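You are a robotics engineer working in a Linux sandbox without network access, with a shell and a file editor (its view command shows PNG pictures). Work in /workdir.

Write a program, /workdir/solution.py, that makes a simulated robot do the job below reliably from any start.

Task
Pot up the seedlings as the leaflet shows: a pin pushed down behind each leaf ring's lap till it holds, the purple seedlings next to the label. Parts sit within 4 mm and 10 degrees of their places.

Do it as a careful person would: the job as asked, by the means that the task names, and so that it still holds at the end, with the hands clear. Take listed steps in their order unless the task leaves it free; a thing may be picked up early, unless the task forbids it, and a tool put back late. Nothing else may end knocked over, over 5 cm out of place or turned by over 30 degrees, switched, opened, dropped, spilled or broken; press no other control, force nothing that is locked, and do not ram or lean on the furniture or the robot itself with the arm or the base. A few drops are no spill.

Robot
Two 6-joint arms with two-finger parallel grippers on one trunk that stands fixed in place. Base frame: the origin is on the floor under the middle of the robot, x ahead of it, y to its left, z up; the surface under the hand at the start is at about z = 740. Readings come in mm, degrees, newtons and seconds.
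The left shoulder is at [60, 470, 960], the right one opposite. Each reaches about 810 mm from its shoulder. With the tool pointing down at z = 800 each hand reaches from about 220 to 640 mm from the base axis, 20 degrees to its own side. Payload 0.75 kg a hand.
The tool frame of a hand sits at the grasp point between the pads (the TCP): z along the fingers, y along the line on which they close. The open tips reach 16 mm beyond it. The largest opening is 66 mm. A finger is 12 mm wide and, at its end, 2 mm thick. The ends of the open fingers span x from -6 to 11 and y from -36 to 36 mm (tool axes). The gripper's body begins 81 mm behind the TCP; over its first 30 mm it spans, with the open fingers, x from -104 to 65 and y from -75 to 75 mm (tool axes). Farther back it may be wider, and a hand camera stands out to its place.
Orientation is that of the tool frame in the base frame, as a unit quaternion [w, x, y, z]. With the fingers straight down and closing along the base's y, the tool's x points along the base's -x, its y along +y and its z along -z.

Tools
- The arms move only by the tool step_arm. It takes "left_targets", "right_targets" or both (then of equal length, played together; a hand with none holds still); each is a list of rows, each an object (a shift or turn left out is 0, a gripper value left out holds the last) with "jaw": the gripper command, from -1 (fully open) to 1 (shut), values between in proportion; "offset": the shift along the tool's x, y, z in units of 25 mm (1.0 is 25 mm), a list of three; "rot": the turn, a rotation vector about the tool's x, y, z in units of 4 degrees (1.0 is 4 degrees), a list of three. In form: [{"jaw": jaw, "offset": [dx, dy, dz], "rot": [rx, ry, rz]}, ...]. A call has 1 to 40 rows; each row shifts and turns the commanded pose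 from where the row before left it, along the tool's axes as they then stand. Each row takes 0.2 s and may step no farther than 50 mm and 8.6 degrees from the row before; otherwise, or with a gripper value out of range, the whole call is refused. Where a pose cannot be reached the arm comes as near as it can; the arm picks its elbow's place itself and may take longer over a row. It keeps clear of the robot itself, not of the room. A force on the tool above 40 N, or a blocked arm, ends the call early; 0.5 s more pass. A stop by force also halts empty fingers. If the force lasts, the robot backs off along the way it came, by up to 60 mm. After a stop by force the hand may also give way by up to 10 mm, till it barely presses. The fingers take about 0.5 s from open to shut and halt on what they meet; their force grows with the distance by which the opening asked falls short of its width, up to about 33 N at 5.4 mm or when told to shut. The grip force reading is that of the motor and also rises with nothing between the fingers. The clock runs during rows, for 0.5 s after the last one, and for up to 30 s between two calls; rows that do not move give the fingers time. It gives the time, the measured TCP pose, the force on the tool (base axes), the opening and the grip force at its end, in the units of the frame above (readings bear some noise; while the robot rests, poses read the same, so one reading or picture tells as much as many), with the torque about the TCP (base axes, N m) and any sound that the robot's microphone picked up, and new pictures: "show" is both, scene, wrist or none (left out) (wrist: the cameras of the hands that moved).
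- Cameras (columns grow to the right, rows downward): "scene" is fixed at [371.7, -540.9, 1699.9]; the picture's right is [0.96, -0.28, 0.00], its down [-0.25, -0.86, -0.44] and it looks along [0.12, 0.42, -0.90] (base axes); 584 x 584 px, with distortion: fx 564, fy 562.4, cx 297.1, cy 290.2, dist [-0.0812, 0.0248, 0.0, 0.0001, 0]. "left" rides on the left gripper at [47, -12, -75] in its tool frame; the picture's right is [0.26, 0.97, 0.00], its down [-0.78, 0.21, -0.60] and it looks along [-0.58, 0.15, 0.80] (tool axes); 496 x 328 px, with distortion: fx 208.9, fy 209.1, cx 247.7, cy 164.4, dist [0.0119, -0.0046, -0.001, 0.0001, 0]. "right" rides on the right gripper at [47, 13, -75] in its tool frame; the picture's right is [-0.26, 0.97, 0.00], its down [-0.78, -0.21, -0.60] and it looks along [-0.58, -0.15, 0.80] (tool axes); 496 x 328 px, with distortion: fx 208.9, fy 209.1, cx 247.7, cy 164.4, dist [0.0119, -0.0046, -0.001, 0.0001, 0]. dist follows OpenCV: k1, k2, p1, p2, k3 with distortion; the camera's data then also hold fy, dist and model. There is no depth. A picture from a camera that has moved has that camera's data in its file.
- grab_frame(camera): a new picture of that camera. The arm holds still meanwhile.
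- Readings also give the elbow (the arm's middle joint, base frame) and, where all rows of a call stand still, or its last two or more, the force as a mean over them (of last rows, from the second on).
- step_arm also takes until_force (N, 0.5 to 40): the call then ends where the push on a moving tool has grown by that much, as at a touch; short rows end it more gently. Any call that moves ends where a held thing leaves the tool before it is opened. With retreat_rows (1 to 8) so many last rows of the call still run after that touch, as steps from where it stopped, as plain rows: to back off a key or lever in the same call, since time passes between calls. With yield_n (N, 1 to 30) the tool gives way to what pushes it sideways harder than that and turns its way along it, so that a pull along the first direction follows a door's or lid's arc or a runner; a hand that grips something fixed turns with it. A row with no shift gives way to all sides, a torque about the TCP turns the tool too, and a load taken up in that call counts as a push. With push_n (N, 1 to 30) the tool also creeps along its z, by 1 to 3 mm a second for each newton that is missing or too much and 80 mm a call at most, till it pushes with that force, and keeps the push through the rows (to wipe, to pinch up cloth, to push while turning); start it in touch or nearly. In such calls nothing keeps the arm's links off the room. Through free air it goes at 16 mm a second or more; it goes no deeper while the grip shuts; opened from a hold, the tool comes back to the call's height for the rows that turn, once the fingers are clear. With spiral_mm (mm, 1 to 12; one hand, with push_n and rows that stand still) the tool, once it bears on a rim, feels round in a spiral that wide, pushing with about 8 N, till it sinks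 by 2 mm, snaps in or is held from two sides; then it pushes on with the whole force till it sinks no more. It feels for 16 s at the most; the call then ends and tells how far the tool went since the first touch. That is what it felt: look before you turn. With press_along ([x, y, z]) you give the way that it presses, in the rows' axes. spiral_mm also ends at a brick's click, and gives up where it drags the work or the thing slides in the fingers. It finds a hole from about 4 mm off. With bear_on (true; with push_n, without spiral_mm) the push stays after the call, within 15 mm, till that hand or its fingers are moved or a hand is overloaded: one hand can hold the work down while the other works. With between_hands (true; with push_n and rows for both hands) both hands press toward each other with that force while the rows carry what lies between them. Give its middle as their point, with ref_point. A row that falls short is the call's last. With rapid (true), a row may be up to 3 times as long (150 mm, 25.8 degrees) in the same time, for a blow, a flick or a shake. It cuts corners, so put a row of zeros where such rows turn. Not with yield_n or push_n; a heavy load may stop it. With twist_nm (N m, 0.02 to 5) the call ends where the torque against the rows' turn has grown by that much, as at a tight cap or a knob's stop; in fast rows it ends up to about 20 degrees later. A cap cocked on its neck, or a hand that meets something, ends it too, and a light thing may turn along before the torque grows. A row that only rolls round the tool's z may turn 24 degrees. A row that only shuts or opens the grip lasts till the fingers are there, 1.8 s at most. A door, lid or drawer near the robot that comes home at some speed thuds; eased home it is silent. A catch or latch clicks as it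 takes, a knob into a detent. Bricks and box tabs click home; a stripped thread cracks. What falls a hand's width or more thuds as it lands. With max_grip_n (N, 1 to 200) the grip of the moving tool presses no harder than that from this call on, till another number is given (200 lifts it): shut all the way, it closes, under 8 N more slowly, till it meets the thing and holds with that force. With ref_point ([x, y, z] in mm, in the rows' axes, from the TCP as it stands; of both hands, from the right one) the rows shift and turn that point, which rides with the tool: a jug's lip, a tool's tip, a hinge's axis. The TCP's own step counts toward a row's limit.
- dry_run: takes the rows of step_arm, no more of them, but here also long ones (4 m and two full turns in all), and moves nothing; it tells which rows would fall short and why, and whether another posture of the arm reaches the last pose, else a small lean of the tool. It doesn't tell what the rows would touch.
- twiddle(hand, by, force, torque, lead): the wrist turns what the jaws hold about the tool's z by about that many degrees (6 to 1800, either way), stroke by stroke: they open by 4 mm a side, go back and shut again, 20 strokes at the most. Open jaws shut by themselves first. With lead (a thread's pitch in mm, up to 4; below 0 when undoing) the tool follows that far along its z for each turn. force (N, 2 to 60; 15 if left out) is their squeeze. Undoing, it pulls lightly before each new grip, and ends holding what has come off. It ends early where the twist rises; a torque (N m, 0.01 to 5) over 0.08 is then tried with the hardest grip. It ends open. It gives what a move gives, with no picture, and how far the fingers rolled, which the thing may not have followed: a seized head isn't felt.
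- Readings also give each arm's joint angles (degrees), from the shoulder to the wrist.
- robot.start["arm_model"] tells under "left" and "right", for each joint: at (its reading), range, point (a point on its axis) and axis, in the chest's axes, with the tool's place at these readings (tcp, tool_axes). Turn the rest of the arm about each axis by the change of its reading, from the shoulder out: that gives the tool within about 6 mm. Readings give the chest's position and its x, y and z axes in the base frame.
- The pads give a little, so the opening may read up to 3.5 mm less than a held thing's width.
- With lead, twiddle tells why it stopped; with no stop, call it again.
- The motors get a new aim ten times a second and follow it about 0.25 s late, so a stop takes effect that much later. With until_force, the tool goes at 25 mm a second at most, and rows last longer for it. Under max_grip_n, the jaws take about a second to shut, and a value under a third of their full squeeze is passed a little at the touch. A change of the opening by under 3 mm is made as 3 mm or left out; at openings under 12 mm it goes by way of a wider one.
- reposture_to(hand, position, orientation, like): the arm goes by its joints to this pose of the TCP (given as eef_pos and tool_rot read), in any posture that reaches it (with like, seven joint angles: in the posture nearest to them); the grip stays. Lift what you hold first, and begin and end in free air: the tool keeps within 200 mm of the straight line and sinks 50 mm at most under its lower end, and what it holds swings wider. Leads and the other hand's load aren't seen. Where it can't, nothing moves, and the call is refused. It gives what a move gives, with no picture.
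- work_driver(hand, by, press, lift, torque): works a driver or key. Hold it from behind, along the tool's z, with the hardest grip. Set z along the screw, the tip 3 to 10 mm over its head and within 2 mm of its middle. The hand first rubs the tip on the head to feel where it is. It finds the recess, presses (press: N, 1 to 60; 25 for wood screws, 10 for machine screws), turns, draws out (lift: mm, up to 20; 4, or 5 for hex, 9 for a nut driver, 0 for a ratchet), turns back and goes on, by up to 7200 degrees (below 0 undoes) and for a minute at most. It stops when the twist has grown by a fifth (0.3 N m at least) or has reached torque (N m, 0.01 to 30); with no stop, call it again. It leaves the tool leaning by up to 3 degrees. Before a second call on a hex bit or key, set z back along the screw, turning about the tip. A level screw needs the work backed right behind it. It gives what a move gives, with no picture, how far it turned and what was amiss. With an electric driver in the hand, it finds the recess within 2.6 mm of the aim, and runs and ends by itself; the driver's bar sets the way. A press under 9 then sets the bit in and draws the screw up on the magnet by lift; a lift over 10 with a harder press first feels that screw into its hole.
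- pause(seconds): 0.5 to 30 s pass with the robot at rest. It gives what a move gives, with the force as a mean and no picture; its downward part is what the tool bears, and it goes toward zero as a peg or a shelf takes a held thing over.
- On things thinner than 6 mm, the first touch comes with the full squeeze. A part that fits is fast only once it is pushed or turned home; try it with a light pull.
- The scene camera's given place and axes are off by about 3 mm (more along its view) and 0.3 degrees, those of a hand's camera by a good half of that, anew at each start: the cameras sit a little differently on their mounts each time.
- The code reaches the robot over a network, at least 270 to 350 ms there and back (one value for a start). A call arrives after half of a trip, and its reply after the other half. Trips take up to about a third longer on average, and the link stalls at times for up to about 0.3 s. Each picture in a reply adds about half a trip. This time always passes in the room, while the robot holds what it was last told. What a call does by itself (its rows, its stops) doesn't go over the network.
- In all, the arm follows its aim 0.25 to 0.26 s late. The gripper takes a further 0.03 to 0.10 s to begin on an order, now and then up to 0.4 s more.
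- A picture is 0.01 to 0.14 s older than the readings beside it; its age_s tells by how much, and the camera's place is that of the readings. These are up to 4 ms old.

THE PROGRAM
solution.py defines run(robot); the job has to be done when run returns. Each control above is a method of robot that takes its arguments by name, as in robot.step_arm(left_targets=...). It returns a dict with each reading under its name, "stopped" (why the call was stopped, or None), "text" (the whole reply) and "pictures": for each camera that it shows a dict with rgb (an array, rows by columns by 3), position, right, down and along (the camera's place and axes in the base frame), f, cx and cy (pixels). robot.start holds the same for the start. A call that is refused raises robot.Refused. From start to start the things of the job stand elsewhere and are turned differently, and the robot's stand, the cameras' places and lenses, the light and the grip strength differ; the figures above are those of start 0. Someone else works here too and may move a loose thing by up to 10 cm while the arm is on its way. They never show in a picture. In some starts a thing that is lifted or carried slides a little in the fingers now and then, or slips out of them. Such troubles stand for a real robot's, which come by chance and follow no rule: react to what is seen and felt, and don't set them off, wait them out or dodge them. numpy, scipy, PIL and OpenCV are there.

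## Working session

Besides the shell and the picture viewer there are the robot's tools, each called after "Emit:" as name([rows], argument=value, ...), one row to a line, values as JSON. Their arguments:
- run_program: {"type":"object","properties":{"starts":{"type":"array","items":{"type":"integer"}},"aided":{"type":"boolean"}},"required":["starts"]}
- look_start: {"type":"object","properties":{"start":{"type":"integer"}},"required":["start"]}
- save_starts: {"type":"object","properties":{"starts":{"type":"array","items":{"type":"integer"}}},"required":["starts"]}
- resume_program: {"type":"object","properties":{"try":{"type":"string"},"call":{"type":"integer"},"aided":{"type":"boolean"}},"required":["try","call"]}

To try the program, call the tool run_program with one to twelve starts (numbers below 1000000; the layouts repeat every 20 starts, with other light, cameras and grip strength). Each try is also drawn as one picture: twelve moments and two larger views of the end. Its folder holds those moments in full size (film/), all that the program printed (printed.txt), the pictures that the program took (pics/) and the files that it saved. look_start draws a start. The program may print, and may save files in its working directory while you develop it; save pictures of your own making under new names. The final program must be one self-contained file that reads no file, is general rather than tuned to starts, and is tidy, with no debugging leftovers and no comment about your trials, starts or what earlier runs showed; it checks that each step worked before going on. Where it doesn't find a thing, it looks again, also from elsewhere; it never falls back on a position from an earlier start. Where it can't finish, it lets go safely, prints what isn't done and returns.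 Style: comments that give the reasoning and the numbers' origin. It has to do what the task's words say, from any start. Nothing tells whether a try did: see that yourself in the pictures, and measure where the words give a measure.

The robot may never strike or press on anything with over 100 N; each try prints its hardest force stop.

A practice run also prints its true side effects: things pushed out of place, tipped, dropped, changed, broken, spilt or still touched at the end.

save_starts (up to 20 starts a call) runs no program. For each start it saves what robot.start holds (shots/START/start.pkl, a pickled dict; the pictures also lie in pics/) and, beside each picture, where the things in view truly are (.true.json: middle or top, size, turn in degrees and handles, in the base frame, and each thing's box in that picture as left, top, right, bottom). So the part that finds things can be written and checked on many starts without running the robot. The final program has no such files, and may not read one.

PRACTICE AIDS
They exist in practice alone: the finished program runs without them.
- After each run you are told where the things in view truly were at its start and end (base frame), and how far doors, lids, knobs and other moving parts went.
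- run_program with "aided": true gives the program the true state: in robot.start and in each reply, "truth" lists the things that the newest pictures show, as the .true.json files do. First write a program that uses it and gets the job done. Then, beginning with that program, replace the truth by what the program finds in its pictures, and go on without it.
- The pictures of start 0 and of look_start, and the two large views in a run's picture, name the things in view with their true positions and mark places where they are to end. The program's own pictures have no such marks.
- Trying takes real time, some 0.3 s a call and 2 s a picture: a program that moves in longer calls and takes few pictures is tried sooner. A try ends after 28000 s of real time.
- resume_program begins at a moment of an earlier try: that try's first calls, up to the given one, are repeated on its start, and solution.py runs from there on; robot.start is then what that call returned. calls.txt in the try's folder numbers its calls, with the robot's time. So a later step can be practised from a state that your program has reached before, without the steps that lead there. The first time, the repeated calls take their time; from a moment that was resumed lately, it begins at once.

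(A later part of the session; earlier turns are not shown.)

Emit:
run_program(starts=[130,131,132,133,134,135,136,137,138,139])

```text
start 130: the program ran to its end; ended at 1584 s after 592 calls; force stops 0; side effects: none; picture: runs/103_start130/film.png
truly, at the start (base frame, mm): black potting tray middle [408.0, 19.0, 757.0], turned -91.0 degrees; rolled leaf ring middle [282.0, 391.0, 765.0], turned -81.0 degrees; green plug seedling middle [281.0, -239.0, 789.0], turned -83.0 degrees; rolled leaf ring middle [274.0, 316.0, 765.0], turned -136.0 degrees; green plug seedling middle [405.0, -305.0, 789.0], turned -83.0 degrees; rolled leaf ring middle [365.0, 380.0, 765.0], turned -36.0 degrees; green plug seedling middle [287.0, -411.0, 789.0], turned -171.0 degrees; rolled leaf ring middle [356.0, 305.0, 765.0], turned -91.0 degrees; purple plug seedling middle [395.0, -225.0, 789.0], turned -83.0 degrees; rolled leaf ring middle [447.0, 374.0, 765.0], turned -116.0 degrees; purple plug seedling middle [291.0, -319.0, 789.0], turned -83.0 degrees; rolled leaf ring middle [439.0, 294.0, 765.0], turned -61.0 degrees; purple plug seedling middle [415.0, -384.0, 789.0], turned -83.0 degrees; yellow row label middle [493.0, -273.0, 789.0], turned -83.0 degrees; palm rib pin middle [268.0, 237.0, 768.0], turned 174.0 degrees; palm rib pin middle [311.0, 232.0, 768.0], turned 174.0 degrees
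truly, at the end (base frame, mm): black potting tray middle [329.0, 23.0, 757.0], turned 180.0 degrees; rolled leaf ring middle [329.0, 70.0, 771.0], turned 177.0 degrees; green plug seedling middle [397.0, 68.0, 795.0], turned 180.0 degrees; rolled leaf ring middle [398.0, 70.0, 771.0], turned -177.0 degrees; green plug seedling middle [259.0, 67.0, 795.0], turned -179.0 degrees; rolled leaf ring middle [328.0, 0.0, 771.0], turned -176.0 degrees; green plug seedling middle [329.0, 68.0, 795.0], turned -180.0 degrees; rolled leaf ring middle [259.0, 1.0, 771.0], turned -179.0 degrees; purple plug seedling middle [329.0, -3.0, 795.0], turned 178.0 degrees; rolled leaf ring middle [258.0, 71.0, 771.0], turned 179.0 degrees; purple plug seedling middle [398.0, -2.0, 795.0], turned -179.0 degrees; rolled leaf ring middle [398.0, 0.0, 771.0], turned 178.0 degrees; purple plug seedling middle [259.0, -1.0, 795.0], turned 180.0 degrees; yellow row label middle [329.0, -51.0, 795.0], turned 0.0 degrees; palm rib pin middle [327.0, 18.0, 786.0], turned -134.0 degrees; palm rib pin middle [399.0, 18.0, 786.0], turned -140.0 degrees
ring 2: the fingers have missed the ring
ring 2: the ring is no longer where it was
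All six seedlings are potted up, and the label is in.

start 131: the program ran to its end; ended at 1561 s after 584 calls; force stops 0; side effects: none; picture: runs/103_start131/film.png
truly, at the start (base frame, mm): black potting tray middle [437.0, -2.0, 757.0], turned -97.0 degrees; rolled leaf ring middle [326.0, 367.0, 765.0], turned -75.0 degrees; green plug seedling middle [336.0, -233.0, 789.0], turned -80.0 degrees; rolled leaf ring middle [326.0, 291.0, 765.0], turned -130.0 degrees; green plug seedling middle [464.0, -291.0, 789.0], turned -80.0 degrees; rolled leaf ring middle [410.0, 365.0, 765.0], turned -30.0 degrees; green plug seedling middle [365.0, -391.0, 789.0], turned -80.0 degrees; rolled leaf ring middle [409.0, 289.0, 765.0], turned -85.0 degrees; purple plug seedling middle [449.0, -213.0, 789.0], turned -80.0 degrees; rolled leaf ring middle [492.0, 368.0, 765.0], turned -110.0 degrees; purple plug seedling middle [351.0, -312.0, 789.0], turned -80.0 degrees; rolled leaf ring middle [492.0, 288.0, 765.0], turned -55.0 degrees; purple plug seedling middle [478.0, -370.0, 789.0], turned -80.0 degrees; yellow row label middle [549.0, -255.0, 789.0], turned -80.0 degrees; parts board middle [434.0, -297.0, 754.0], turned -80.0 degrees; seed cloth middle [626.0, -501.0, 764.0], its own corners [[527.0, -481.0, 754.0], [601.0, -509.0, 741.0], [719.0, -518.0, 741.0], [619.0, -460.0, 778.0]], 14% lying open
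truly, at the end (base frame, mm): black potting tray middle [377.0, 69.0, 757.0], turned -179.0 degrees; rolled leaf ring middle [445.0, 118.0, 771.0], turned -174.0 degrees; green plug seedling middle [447.0, 116.0, 795.0], turned -179.0 degrees; rolled leaf ring middle [447.0, 47.0, 771.0], turned -178.0 degrees; green plug seedling middle [307.0, 112.0, 795.0], turned -178.0 degrees; rolled leaf ring middle [378.0, 46.0, 771.0], turned -177.0 degrees; green plug seedling middle [377.0, 114.0, 795.0], turned -178.0 degrees; rolled leaf ring middle [308.0, 46.0, 771.0], turned -179.0 degrees; purple plug seedling middle [448.0, 45.0, 795.0], turned -178.0 degrees; rolled leaf ring middle [376.0, 116.0, 771.0], turned -178.0 degrees; purple plug seedling middle [377.0, 45.0, 795.0], turned -179.0 degrees; rolled leaf ring middle [306.0, 115.0, 771.0], turned -179.0 degrees; purple plug seedling middle [308.0, 43.0, 795.0], turned -178.0 degrees; yellow row label middle [379.0, -5.0, 795.0], turned 1.0 degrees; palm rib pin middle [377.0, 64.0, 786.0], turned -132.0 degrees; palm rib pin middle [446.0, 65.0, 786.0], turned -139.0 degrees
All six seedlings are potted up, and the label is in.

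start 132: the program ran to its end; ended at 1578 s after 617 calls; force stops 0; side effects: none; picture: runs/103_start132/film.png
truly, at the start (base frame, mm): black potting tray middle [480.0, 97.0, 757.0], turned -74.0 degrees; rolled leaf ring middle [366.0, 470.0, 765.0], turned -74.0 degrees; green plug seedling middle [386.0, -106.0, 789.0], turned 162.0 degrees; rolled leaf ring middle [368.0, 394.0, 765.0], turned -129.0 degrees; green plug seedling middle [507.0, -204.0, 789.0], turned -94.0 degrees; rolled leaf ring middle [451.0, 469.0, 765.0], turned -29.0 degrees; green plug seedling middle [386.0, -275.0, 789.0], turned -94.0 degrees; rolled leaf ring middle [450.0, 393.0, 765.0], turned -84.0 degrees; purple plug seedling middle [513.0, -124.0, 789.0], turned -94.0 degrees; rolled leaf ring middle [532.0, 473.0, 765.0], turned -109.0 degrees; purple plug seedling middle [392.0, -196.0, 789.0], turned -94.0 degrees; rolled leaf ring middle [533.0, 392.0, 765.0], turned -54.0 degrees; purple plug seedling middle [501.0, -284.0, 789.0], turned -94.0 degrees; yellow row label middle [599.0, -191.0, 789.0], turned -94.0 degrees; palm rib pin middle [371.0, 315.0, 768.0], turned -179.0 degrees; palm rib pin middle [415.0, 315.0, 768.0], turned -179.0 degrees
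truly, at the end (base frame, mm): black potting tray middle [431.0, 101.0, 757.0], turned -180.0 degrees; rolled leaf ring middle [501.0, 148.0, 771.0], turned -175.0 degrees; green plug seedling middle [432.0, 146.0, 795.0], turned -179.0 degrees; rolled leaf ring middle [432.0, 148.0, 771.0], turned -178.0 degrees; rolled leaf ring middle [432.0, 78.0, 771.0], turned 180.0 degrees; green plug seedling middle [502.0, 145.0, 795.0], turned -178.0 degrees; purple plug seedling middle [433.0, 74.0, 795.0], turned -178.0 degrees; purple plug seedling middle [502.0, 72.0, 795.0], turned -179.0 degrees; rolled leaf ring middle [502.0, 77.0, 771.0], turned -179.0 degrees; purple plug seedling middle [362.0, 73.0, 795.0], turned -178.0 degrees; yellow row label middle [432.0, 26.0, 795.0], turned -1.0 degrees; palm rib pin middle [432.0, 96.0, 786.0], turned -148.0 degrees; palm rib pin middle [499.0, 166.0, 787.0], turned -150.0 degrees; parts board middle [488.0, 403.0, 786.0], turned -89.0 degrees; parts board middle [477.0, -202.0, 754.0], turned -94.0 degrees; seed cloth middle [676.0, -401.0, 764.0], its own corners [[577.0, -381.0, 754.0], [651.0, -409.0, 741.0], [769.0, -418.0, 741.0], [669.0, -360.0, 778.0]], 14% lying open
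All six seedlings are potted up, and the label is in.

start 133: the program ran to its end; ended at 1263 s after 327 calls; force stops 0; side effects: none; picture: runs/103_start133/film.png
truly, at the start (base frame, mm): black potting tray middle [473.0, -17.0, 757.0], turned -76.0 degrees; rolled leaf ring middle [385.0, 361.0, 765.0], turned -78.0 degrees; green plug seedling middle [388.0, -249.0, 789.0], turned 59.0 degrees; rolled leaf ring middle [381.0, 285.0, 765.0], turned -133.0 degrees; green plug seedling middle [501.0, -313.0, 789.0], turned -89.0 degrees; rolled leaf ring middle [469.0, 355.0, 765.0], turned -33.0 degrees; green plug seedling middle [387.0, -395.0, 789.0], turned -89.0 degrees; rolled leaf ring middle [464.0, 279.0, 765.0], turned -88.0 degrees; purple plug seedling middle [499.0, -233.0, 789.0], turned -89.0 degrees; rolled leaf ring middle [551.0, 354.0, 765.0], turned -113.0 degrees; purple plug seedling middle [386.0, -315.0, 789.0], turned -89.0 degrees; rolled leaf ring middle [547.0, 273.0, 765.0], turned -58.0 degrees; purple plug seedling middle [502.0, -393.0, 789.0], turned -89.0 degrees; yellow row label middle [591.0, -292.0, 789.0], turned -89.0 degrees; parts board middle [471.0, -314.0, 754.0], turned -89.0 degrees; seed cloth middle [676.0, -501.0, 764.0], its own corners [[577.0, -481.0, 754.0], [651.0, -509.0, 741.0], [769.0, -518.0, 741.0], [669.0, -460.0, 778.0]], 14% lying open
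truly, at the end (base frame, mm): black potting tray middle [430.0, 59.0, 757.0], turned -178.0 degrees; rolled leaf ring middle [359.0, 104.0, 771.0], turned -178.0 degrees; green plug seedling middle [388.0, -249.0, 789.0], turned 59.0 degrees; rolled leaf ring middle [502.0, 39.0, 771.0], turned -177.0 degrees; green plug seedling middle [501.0, -313.0, 789.0], turned -89.0 degrees; rolled leaf ring middle [462.0, 171.0, 765.0], turned -167.0 degrees; green plug seedling middle [387.0, -395.0, 789.0], turned -89.0 degrees; rolled leaf ring middle [361.0, 33.0, 771.0], turned -177.0 degrees; purple plug seedling middle [499.0, -233.0, 789.0], turned -89.0 degrees; rolled leaf ring middle [433.0, 36.0, 771.0], turned -178.0 degrees; purple plug seedling middle [386.0, -315.0, 789.0], turned -89.0 degrees; rolled leaf ring middle [414.0, 274.0, 769.0], turned -106.0 degrees; purple plug seedling middle [502.0, -393.0, 789.0], turned -89.0 degrees; yellow row label middle [591.0, -292.0, 789.0], turned -89.0 degrees; palm rib pin middle [380.0, 206.0, 768.0], turned 177.0 degrees; palm rib pin middle [424.0, 204.0, 768.0], turned 177.0 degrees
ring 2: the ring is no longer in the hand
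ring 2: the ring is no longer where it was
ring 2: the ring is no longer in the hand
ring 5: the ring is no longer in the hand
ring 5: no ring is seen
ring 5: no ring is seen
ring 5: no ring is seen
ring 5: no ring is seen
ring 5: no ring is seen
Giving up: no ring is seen
Not done: ring 5, ring 6, pin 1, pin 2, pin 3, pin 4, pin 5, pin 6, seedling 1, seedling 2, seedling 3, seedling 4, seedling 5, seedling 6, label 1, last look 1

start 134: the program ran to its end; ended at 1468 s after 569 calls; force stops 0; side effects: none; picture: runs/103_start134/film.png
truly, at the start (base frame, mm): black potting tray middle [512.0, 27.0, 757.0], turned -100.0 degrees; rolled leaf ring middle [399.0, 456.0, 765.0], turned -88.0 degrees; green plug seedling middle [378.0, -175.0, 789.0], turned 160.0 degrees; rolled leaf ring middle [382.0, 382.0, 765.0], turned -143.0 degrees; green plug seedling middle [510.0, -245.0, 789.0], turned -90.0 degrees; rolled leaf ring middle [481.0, 435.0, 765.0], turned -43.0 degrees; green plug seedling middle [395.0, -325.0, 789.0], turned -90.0 degrees; rolled leaf ring middle [462.0, 361.0, 765.0], turned -98.0 degrees; purple plug seedling middle [510.0, -177.0, 789.0], turned -150.0 degrees; rolled leaf ring middle [561.0, 420.0, 765.0], turned -123.0 degrees; purple plug seedling middle [394.0, -263.0, 789.0], turned 152.0 degrees; rolled leaf ring middle [543.0, 341.0, 765.0], turned -68.0 degrees; purple plug seedling middle [510.0, -325.0, 789.0], turned -90.0 degrees; yellow row label middle [601.0, -225.0, 789.0], turned -90.0 degrees; parts board middle [480.0, -245.0, 754.0], turned -90.0 degrees
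truly, at the end (base frame, mm): black potting tray middle [428.0, 106.0, 757.0], turned -179.0 degrees; rolled leaf ring middle [357.0, 153.0, 771.0], turned -178.0 degrees; green plug seedling middle [496.0, 153.0, 795.0], turned -177.0 degrees; rolled leaf ring middle [496.0, 156.0, 771.0], turned -174.0 degrees; green plug seedling middle [358.0, 151.0, 795.0], turned -178.0 degrees; rolled leaf ring middle [428.0, 84.0, 771.0], turned -178.0 degrees; green plug seedling middle [427.0, 152.0, 795.0], turned -180.0 degrees; rolled leaf ring middle [358.0, 83.0, 771.0], turned -178.0 degrees; purple plug seedling middle [428.0, 83.0, 795.0], turned -179.0 degrees; rolled leaf ring middle [427.0, 154.0, 771.0], turned -177.0 degrees; purple plug seedling middle [497.0, 84.0, 795.0], turned -180.0 degrees; rolled leaf ring middle [498.0, 86.0, 771.0], turned -179.0 degrees; purple plug seedling middle [359.0, 82.0, 795.0], turned -179.0 degrees; yellow row label middle [429.0, 31.0, 795.0], turned 1.0 degrees; palm rib pin middle [428.0, 102.0, 786.0], turned -160.0 degrees; palm rib pin middle [494.0, 173.0, 786.0], turned -165.0 degrees
All six seedlings are potted up, and the label is in.

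start 135: the program ran to its end; ended at 1538 s after 565 calls; force stops 0; side effects: none; picture: runs/103_start135/film.png
truly, at the start (base frame, mm): black potting tray middle [456.0, 43.0, 757.0], turned -99.0 degrees; rolled leaf ring middle [320.0, 426.0, 765.0], turned -75.0 degrees; green plug seedling middle [334.0, -195.0, 789.0], turned -84.0 degrees; rolled leaf ring middle [321.0, 351.0, 765.0], turned -130.0 degrees; green plug seedling middle [456.0, -263.0, 789.0], turned -84.0 degrees; rolled leaf ring middle [405.0, 425.0, 765.0], turned -30.0 degrees; green plug seedling middle [350.0, -354.0, 789.0], turned -84.0 degrees; rolled leaf ring middle [403.0, 349.0, 765.0], turned -85.0 degrees; purple plug seedling middle [448.0, -183.0, 789.0], turned -84.0 degrees; purple plug seedling middle [342.0, -275.0, 789.0], turned -84.0 degrees; rolled leaf ring middle [486.0, 347.0, 765.0], turned -55.0 degrees; purple plug seedling middle [464.0, -343.0, 789.0], turned -84.0 degrees; yellow row label middle [544.0, -234.0, 789.0], turned -84.0 degrees; palm rib pin middle [323.0, 272.0, 768.0], turned 180.0 degrees; palm rib pin middle [499.0, 271.0, 768.0], turned 180.0 degrees; parts board middle [426.0, -266.0, 754.0], turned -84.0 degrees
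truly, at the end (base frame, mm): black potting tray middle [384.0, 72.0, 757.0], turned -178.0 degrees; rolled leaf ring middle [451.0, 123.0, 771.0], turned -172.0 degrees; green plug seedling middle [452.0, 120.0, 795.0], turned -177.0 degrees; rolled leaf ring middle [382.0, 119.0, 771.0], turned 180.0 degrees; green plug seedling middle [313.0, 116.0, 795.0], turned -178.0 degrees; rolled leaf ring middle [385.0, 51.0, 771.0], turned -178.0 degrees; green plug seedling middle [382.0, 117.0, 795.0], turned -177.0 degrees; purple plug seedling middle [385.0, 48.0, 795.0], turned -177.0 degrees; rolled leaf ring middle [456.0, 53.0, 771.0], turned -171.0 degrees; purple plug seedling middle [456.0, 50.0, 795.0], turned -178.0 degrees; rolled leaf ring middle [313.0, 117.0, 771.0], turned -174.0 degrees; purple plug seedling middle [315.0, 47.0, 795.0], turned -177.0 degrees; yellow row label middle [386.0, -3.0, 795.0], turned 3.0 degrees; palm rib pin middle [385.0, 69.0, 787.0], turned -139.0 degrees; palm rib pin middle [449.0, 141.0, 786.0], turned -154.0 degrees; parts board middle [441.0, 357.0, 786.0], turned -90.0 degrees
ring 3: the fingers have missed the ring
ring 3: the ring is no longer where it was
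All six seedlings are potted up, and the label is in.

start 136: the program ran to its end; ended at 1559 s after 590 calls; force stops 0; side effects: none; picture: runs/103_start136/film.png
truly, at the start (base frame, mm): black potting tray middle [536.0, 40.0, 757.0], turned -103.0 degrees; rolled leaf ring middle [423.0, 410.0, 765.0], turned -77.0 degrees; green plug seedling middle [423.0, -177.0, 789.0], turned -137.0 degrees; rolled leaf ring middle [420.0, 334.0, 765.0], turned -132.0 degrees; green plug seedling middle [553.0, -241.0, 789.0], turned -86.0 degrees; rolled leaf ring middle [507.0, 405.0, 765.0], turned -32.0 degrees; green plug seedling middle [444.0, -328.0, 789.0], turned -86.0 degrees; rolled leaf ring middle [503.0, 329.0, 765.0], turned -87.0 degrees; purple plug seedling middle [548.0, -161.0, 789.0], turned -86.0 degrees; rolled leaf ring middle [589.0, 405.0, 765.0], turned -112.0 degrees; purple plug seedling middle [439.0, -248.0, 789.0], turned -86.0 degrees; rolled leaf ring middle [586.0, 325.0, 765.0], turned -57.0 degrees; purple plug seedling middle [559.0, -321.0, 789.0], turned -86.0 degrees; yellow row label middle [643.0, -215.0, 789.0], turned -86.0 degrees; palm rib pin middle [420.0, 255.0, 768.0], turned 178.0 degrees; parts board middle [523.0, -243.0, 754.0], turned -86.0 degrees
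truly, at the end (base frame, mm): black potting tray middle [481.0, 106.0, 757.0], turned -179.0 degrees; rolled leaf ring middle [549.0, 154.0, 771.0], turned -178.0 degrees; green plug seedling middle [550.0, 152.0, 795.0], turned -179.0 degrees; rolled leaf ring middle [480.0, 155.0, 771.0], turned -180.0 degrees; green plug seedling middle [410.0, 151.0, 795.0], turned 180.0 degrees; rolled leaf ring middle [480.0, 84.0, 771.0], turned 179.0 degrees; green plug seedling middle [480.0, 152.0, 795.0], turned -179.0 degrees; rolled leaf ring middle [412.0, 82.0, 771.0], turned -180.0 degrees; purple plug seedling middle [482.0, 80.0, 795.0], turned -179.0 degrees; rolled leaf ring middle [550.0, 84.0, 771.0], turned -178.0 degrees; purple plug seedling middle [550.0, 82.0, 795.0], turned 179.0 degrees; rolled leaf ring middle [409.0, 153.0, 771.0], turned -177.0 degrees; purple plug seedling middle [412.0, 79.0, 795.0], turned 179.0 degrees; yellow row label middle [482.0, 31.0, 795.0], turned 1.0 degrees; palm rib pin middle [481.0, 102.0, 786.0], turned -137.0 degrees; palm rib pin middle [548.0, 172.0, 786.0], turned -155.0 degrees
All six seedlings are potted up, and the label is in.

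start 137: the program ran to its end; ended at 960 s after 364 calls; force stops 0; side effects: none; picture: runs/103_start137/film.png
truly, at the start (base frame, mm): black potting tray middle [440.0, 36.0, 757.0], turned -89.0 degrees; rolled leaf ring middle [309.0, 425.0, 765.0], turned -72.0 degrees; green plug seedling middle [346.0, -155.0, 789.0], turned -97.0 degrees; rolled leaf ring middle [314.0, 350.0, 765.0], turned -127.0 degrees; green plug seedling middle [450.0, -249.0, 789.0], turned -97.0 degrees; rolled leaf ring middle [393.0, 429.0, 765.0], turned -27.0 degrees; green plug seedling middle [326.0, -314.0, 789.0], turned -97.0 degrees; rolled leaf ring middle [396.0, 353.0, 765.0], turned -82.0 degrees; purple plug seedling middle [460.0, -170.0, 789.0], turned -97.0 degrees; rolled leaf ring middle [474.0, 437.0, 765.0], turned -107.0 degrees; purple plug seedling middle [336.0, -235.0, 789.0], turned -97.0 degrees; rolled leaf ring middle [479.0, 357.0, 765.0], turned -52.0 degrees; purple plug seedling middle [440.0, -328.0, 789.0], turned -97.0 degrees; yellow row label middle [543.0, -240.0, 789.0], turned -97.0 degrees; palm rib pin middle [321.0, 271.0, 768.0], turned -177.0 degrees; palm rib pin middle [365.0, 274.0, 768.0], turned -177.0 degrees
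truly, at the end (base frame, mm): black potting tray middle [391.0, 66.0, 757.0], turned -180.0 degrees; rolled leaf ring middle [320.0, 113.0, 771.0], turned -177.0 degrees; green plug seedling middle [346.0, -155.0, 789.0], turned -97.0 degrees; rolled leaf ring middle [306.0, 445.0, 764.0], turned 139.0 degrees; green plug seedling middle [450.0, -249.0, 789.0], turned -97.0 degrees; rolled leaf ring middle [460.0, 115.0, 771.0], turned -180.0 degrees; green plug seedling middle [326.0, -314.0, 789.0], turned -97.0 degrees; rolled leaf ring middle [320.0, 43.0, 771.0], turned -178.0 degrees; purple plug seedling middle [460.0, -170.0, 789.0], turned -97.0 degrees; rolled leaf ring middle [460.0, 44.0, 771.0], turned -180.0 degrees; purple plug seedling middle [336.0, -235.0, 789.0], turned -97.0 degrees; rolled leaf ring middle [390.0, 43.0, 771.0], turned -175.0 degrees; purple plug seedling middle [440.0, -328.0, 789.0], turned -97.0 degrees; yellow row label middle [543.0, -240.0, 789.0], turned -97.0 degrees; palm rib pin middle [499.0, 282.0, 768.0], turned -169.0 degrees; parts board middle [434.0, 363.0, 786.0], turned -86.0 degrees
ring 1: the ring is no longer where it was
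ring 2: the ring is no longer in the hand
pin 5: the ring is not seen in its place
Giving up: the ring is not seen in its place
Not done: ring 5, pin 5, pin 6, seedling 1, seedling 2, seedling 3, seedling 4, seedling 5, seedling 6, label 1, last look 1

start 138: the program ran to its end; ended at 887 s after 336 calls; force stops 0; side effects: pot pin on the floor; picture: runs/103_start138/film.png
truly, at the start (base frame, mm): black potting tray middle [425.0, 86.0, 757.0], turned -109.0 degrees; rolled leaf ring middle [318.0, 469.0, 765.0], turned -67.0 degrees; green plug seedling middle [334.0, -134.0, 789.0], turned -86.0 degrees; rolled leaf ring middle [329.0, 394.0, 765.0], turned -122.0 degrees; green plug seedling middle [454.0, -206.0, 789.0], turned -86.0 degrees; rolled leaf ring middle [401.0, 479.0, 765.0], turned -22.0 degrees; green plug seedling middle [344.0, -294.0, 789.0], turned -86.0 degrees; rolled leaf ring middle [410.0, 403.0, 765.0], turned -77.0 degrees; purple plug seedling middle [448.0, -126.0, 789.0], turned -86.0 degrees; rolled leaf ring middle [494.0, 494.0, 765.0], turned -117.0 degrees; purple plug seedling middle [339.0, -214.0, 789.0], turned -86.0 degrees; rolled leaf ring middle [493.0, 413.0, 765.0], turned -47.0 degrees; purple plug seedling middle [459.0, -286.0, 789.0], turned -86.0 degrees; yellow row label middle [543.0, -180.0, 789.0], turned -86.0 degrees; palm rib pin middle [342.0, 316.0, 768.0], turned -172.0 degrees; palm rib pin middle [386.0, 322.0, 768.0], turned -172.0 degrees
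truly, at the end (base frame, mm): black potting tray middle [384.0, 72.0, 757.0], turned -178.0 degrees; green plug seedling middle [334.0, -134.0, 789.0], turned -86.0 degrees; green plug seedling middle [454.0, -206.0, 789.0], turned -86.0 degrees; rolled leaf ring middle [384.0, 49.0, 771.0], turned -175.0 degrees; green plug seedling middle [344.0, -294.0, 789.0], turned -86.0 degrees; rolled leaf ring middle [314.0, 47.0, 771.0], turned -176.0 degrees; purple plug seedling middle [448.0, -126.0, 789.0], turned -86.0 degrees; rolled leaf ring middle [312.0, 118.0, 771.0], turned -178.0 degrees; purple plug seedling middle [339.0, -214.0, 789.0], turned -86.0 degrees; rolled leaf ring middle [455.0, 52.0, 771.0], turned -176.0 degrees; purple plug seedling middle [459.0, -286.0, 789.0], turned -86.0 degrees; yellow row label middle [543.0, -180.0, 789.0], turned -86.0 degrees; parts board middle [364.0, 248.0, 815.0], turned -108.0 degrees; parts board middle [424.0, -208.0, 754.0], turned -86.0 degrees; seed cloth middle [626.0, -401.0, 764.0], its own corners [[527.0, -381.0, 754.0], [601.0, -409.0, 741.0], [719.0, -418.0, 741.0], [619.0, -360.0, 778.0]], 14% lying open
ring 4: the ring is no longer where it was
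pin 4: the pin is no longer in the hand
pin 4: the pin is no longer in the hand
pin 4: the pins' board is not seen
pin 4: the pins' board is not seen
pin 4: the pins' board is not seen
pin 4: the pins' board is not seen
Giving up: the pins' board is not seen
Not done: pin 4, pin 5, pin 6, seedling 1, seedling 2, seedling 3, seedling 4, seedling 5, seedling 6, label 1, last look 1

start 139: the program ran to its end; ended at 1710 s after 581 calls; force stops 1, the hardest at 46 N; side effects: pot plug on the floor; pot plug on the floor; picture: runs/103_start139/film.png
truly, at the start (base frame, mm): black potting tray middle [455.0, 57.0, 757.0], turned -96.0 degrees; rolled leaf ring middle [310.0, 404.0, 765.0], turned -75.0 degrees; green plug seedling middle [332.0, -169.0, 789.0], turned 108.0 degrees; rolled leaf ring middle [307.0, 335.0, 765.0], turned 91.0 degrees; green plug seedling middle [459.0, -248.0, 789.0], turned -90.0 degrees; rolled leaf ring middle [394.0, 403.0, 765.0], turned -30.0 degrees; green plug seedling middle [345.0, -329.0, 789.0], turned -90.0 degrees; rolled leaf ring middle [393.0, 327.0, 765.0], turned -85.0 degrees; purple plug seedling middle [459.0, -168.0, 789.0], turned -90.0 degrees; rolled leaf ring middle [476.0, 406.0, 765.0], turned -110.0 degrees; purple plug seedling middle [344.0, -249.0, 789.0], turned -90.0 degrees; rolled leaf ring middle [476.0, 325.0, 765.0], turned -55.0 degrees; purple plug seedling middle [460.0, -328.0, 789.0], turned -90.0 degrees; yellow row label middle [550.0, -228.0, 789.0], turned -90.0 degrees; palm rib pin middle [313.0, 249.0, 768.0], turned -180.0 degrees; palm rib pin middle [357.0, 249.0, 768.0], turned -180.0 degrees
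truly, at the end (base frame, mm): black potting tray middle [386.0, 67.0, 757.0], turned -178.0 degrees; rolled leaf ring middle [385.0, 114.0, 771.0], turned 180.0 degrees; rolled leaf ring middle [455.0, 117.0, 771.0], turned 180.0 degrees; green plug seedling middle [315.0, 111.0, 795.0], turned -178.0 degrees; rolled leaf ring middle [456.0, 48.0, 771.0], turned -175.0 degrees; rolled leaf ring middle [317.0, 42.0, 771.0], turned -177.0 degrees; purple plug seedling middle [386.0, 44.0, 795.0], turned -178.0 degrees; rolled leaf ring middle [387.0, 45.0, 771.0], turned -176.0 degrees; purple plug seedling middle [456.0, 45.0, 795.0], turned -177.0 degrees; purple plug seedling middle [318.0, 39.0, 795.0], turned -177.0 degrees; yellow row label middle [550.0, -228.0, 789.0], turned -90.0 degrees; palm rib pin middle [386.0, 63.0, 786.0], turned -134.0 degrees; palm rib pin middle [455.0, 66.0, 786.0], turned -141.0 degrees; palm rib pin middle [385.0, 132.0, 786.0], turned -141.0 degrees; palm rib pin middle [455.0, 135.0, 787.0], turned -150.0 degrees; parts board middle [429.0, 336.0, 786.0], turned -90.0 degrees
ring 2: the ring is no longer where it was
seedling 4: the seedling is no longer where it was
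seedling 5: the seedling is no longer where it was
seedling 5: the right arm stopped: stopped in row 10 (right hand): the force on the tool passed its limit at 46 N (the readings are from after the stop); the commanded pose is now the measured one
seedling 5: the seedling is not seen where it was set down
seedling 5: no seedling is seen
seedling 5: no seedling is seen
seedling 5: no seedling is seen
Giving up: no seedling is seen
Not done: seedling 5, seedling 6, label 1, last look 1
```

```bash
cd /workdir; ls; wc -l src/*.py; for s in 133 137 138 139; do echo == $s; cat runs/103_start$s/printed.txt | cut -c1-200 | head -40; done
```

```text
__pycache__
dev
pics
runs
shots
solution.py
src
start0
tmp
   163 src/s1_base.py
   335 src/s2_arm.py
   266 src/s3_view.py
   162 src/s4_tray.py
   195 src/s5_ring.py
    86 src/s6_pin.py
   145 src/s7_plant.py
   255 src/s8_job.py
   508 src/s9_steps.py
  2115 total
== 133
ring 2: the ring is no longer in the hand
ring 2: the ring is no longer where it was
ring 2: the ring is no longer in the hand
ring 5: the ring is no longer in the hand
ring 5: no ring is seen
ring 5: no ring is seen
ring 5: no ring is seen
ring 5: no ring is seen
ring 5: no ring is seen
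Giving up: no ring is seen
Not done: ring 5, ring 6, pin 1, pin 2, pin 3, pin 4, pin 5, pin 6, seedling 1, seedling 2, seedling 3, seedling 4, seedling 5, seedling 6, label 1, last look 1
== 137
ring 1: the ring is no longer where it was
ring 2: the ring is no longer in the hand
pin 5: the ring is not seen in its place
Giving up: the ring is not seen in its place
Not done: ring 5, pin 5, pin 6, seedling 1, seedling 2, seedling 3, seedling 4, seedling 5, seedling 6, label 1, last look 1
== 138
ring 4: the ring is no longer where it was
pin 4: the pin is no longer in the hand
pin 4: the pin is no longer in the hand
pin 4: the pins' board is not seen
pin 4: the pins' board is not seen
pin 4: the pins' board is not seen
pin 4: the pins' board is not seen
Giving up: the pins' board is not seen
Not done: pin 4, pin 5, pin 6, seedling 1, seedling 2, seedling 3, seedling 4, seedling 5, seedling 6, label 1, last look 1
== 139
ring 2: the ring is no longer where it was
seedling 4: the seedling is no longer where it was
seedling 5: the seedling is no longer where it was
seedling 5: the right arm stopped: stopped in row 10 (right hand): the force on the tool passed its limit at 46 N (the readings are from after the stop); the commanded pose is now the measured one
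seedling 5: the seedling is not seen where it was set down
seedling 5: no seedling is seen
seedling 5: no seedling is seen
seedling 5: no seedling is seen
Giving up: no seedling is seen
Not done: seedling 5, seedling 6, label 1, last look 1
```

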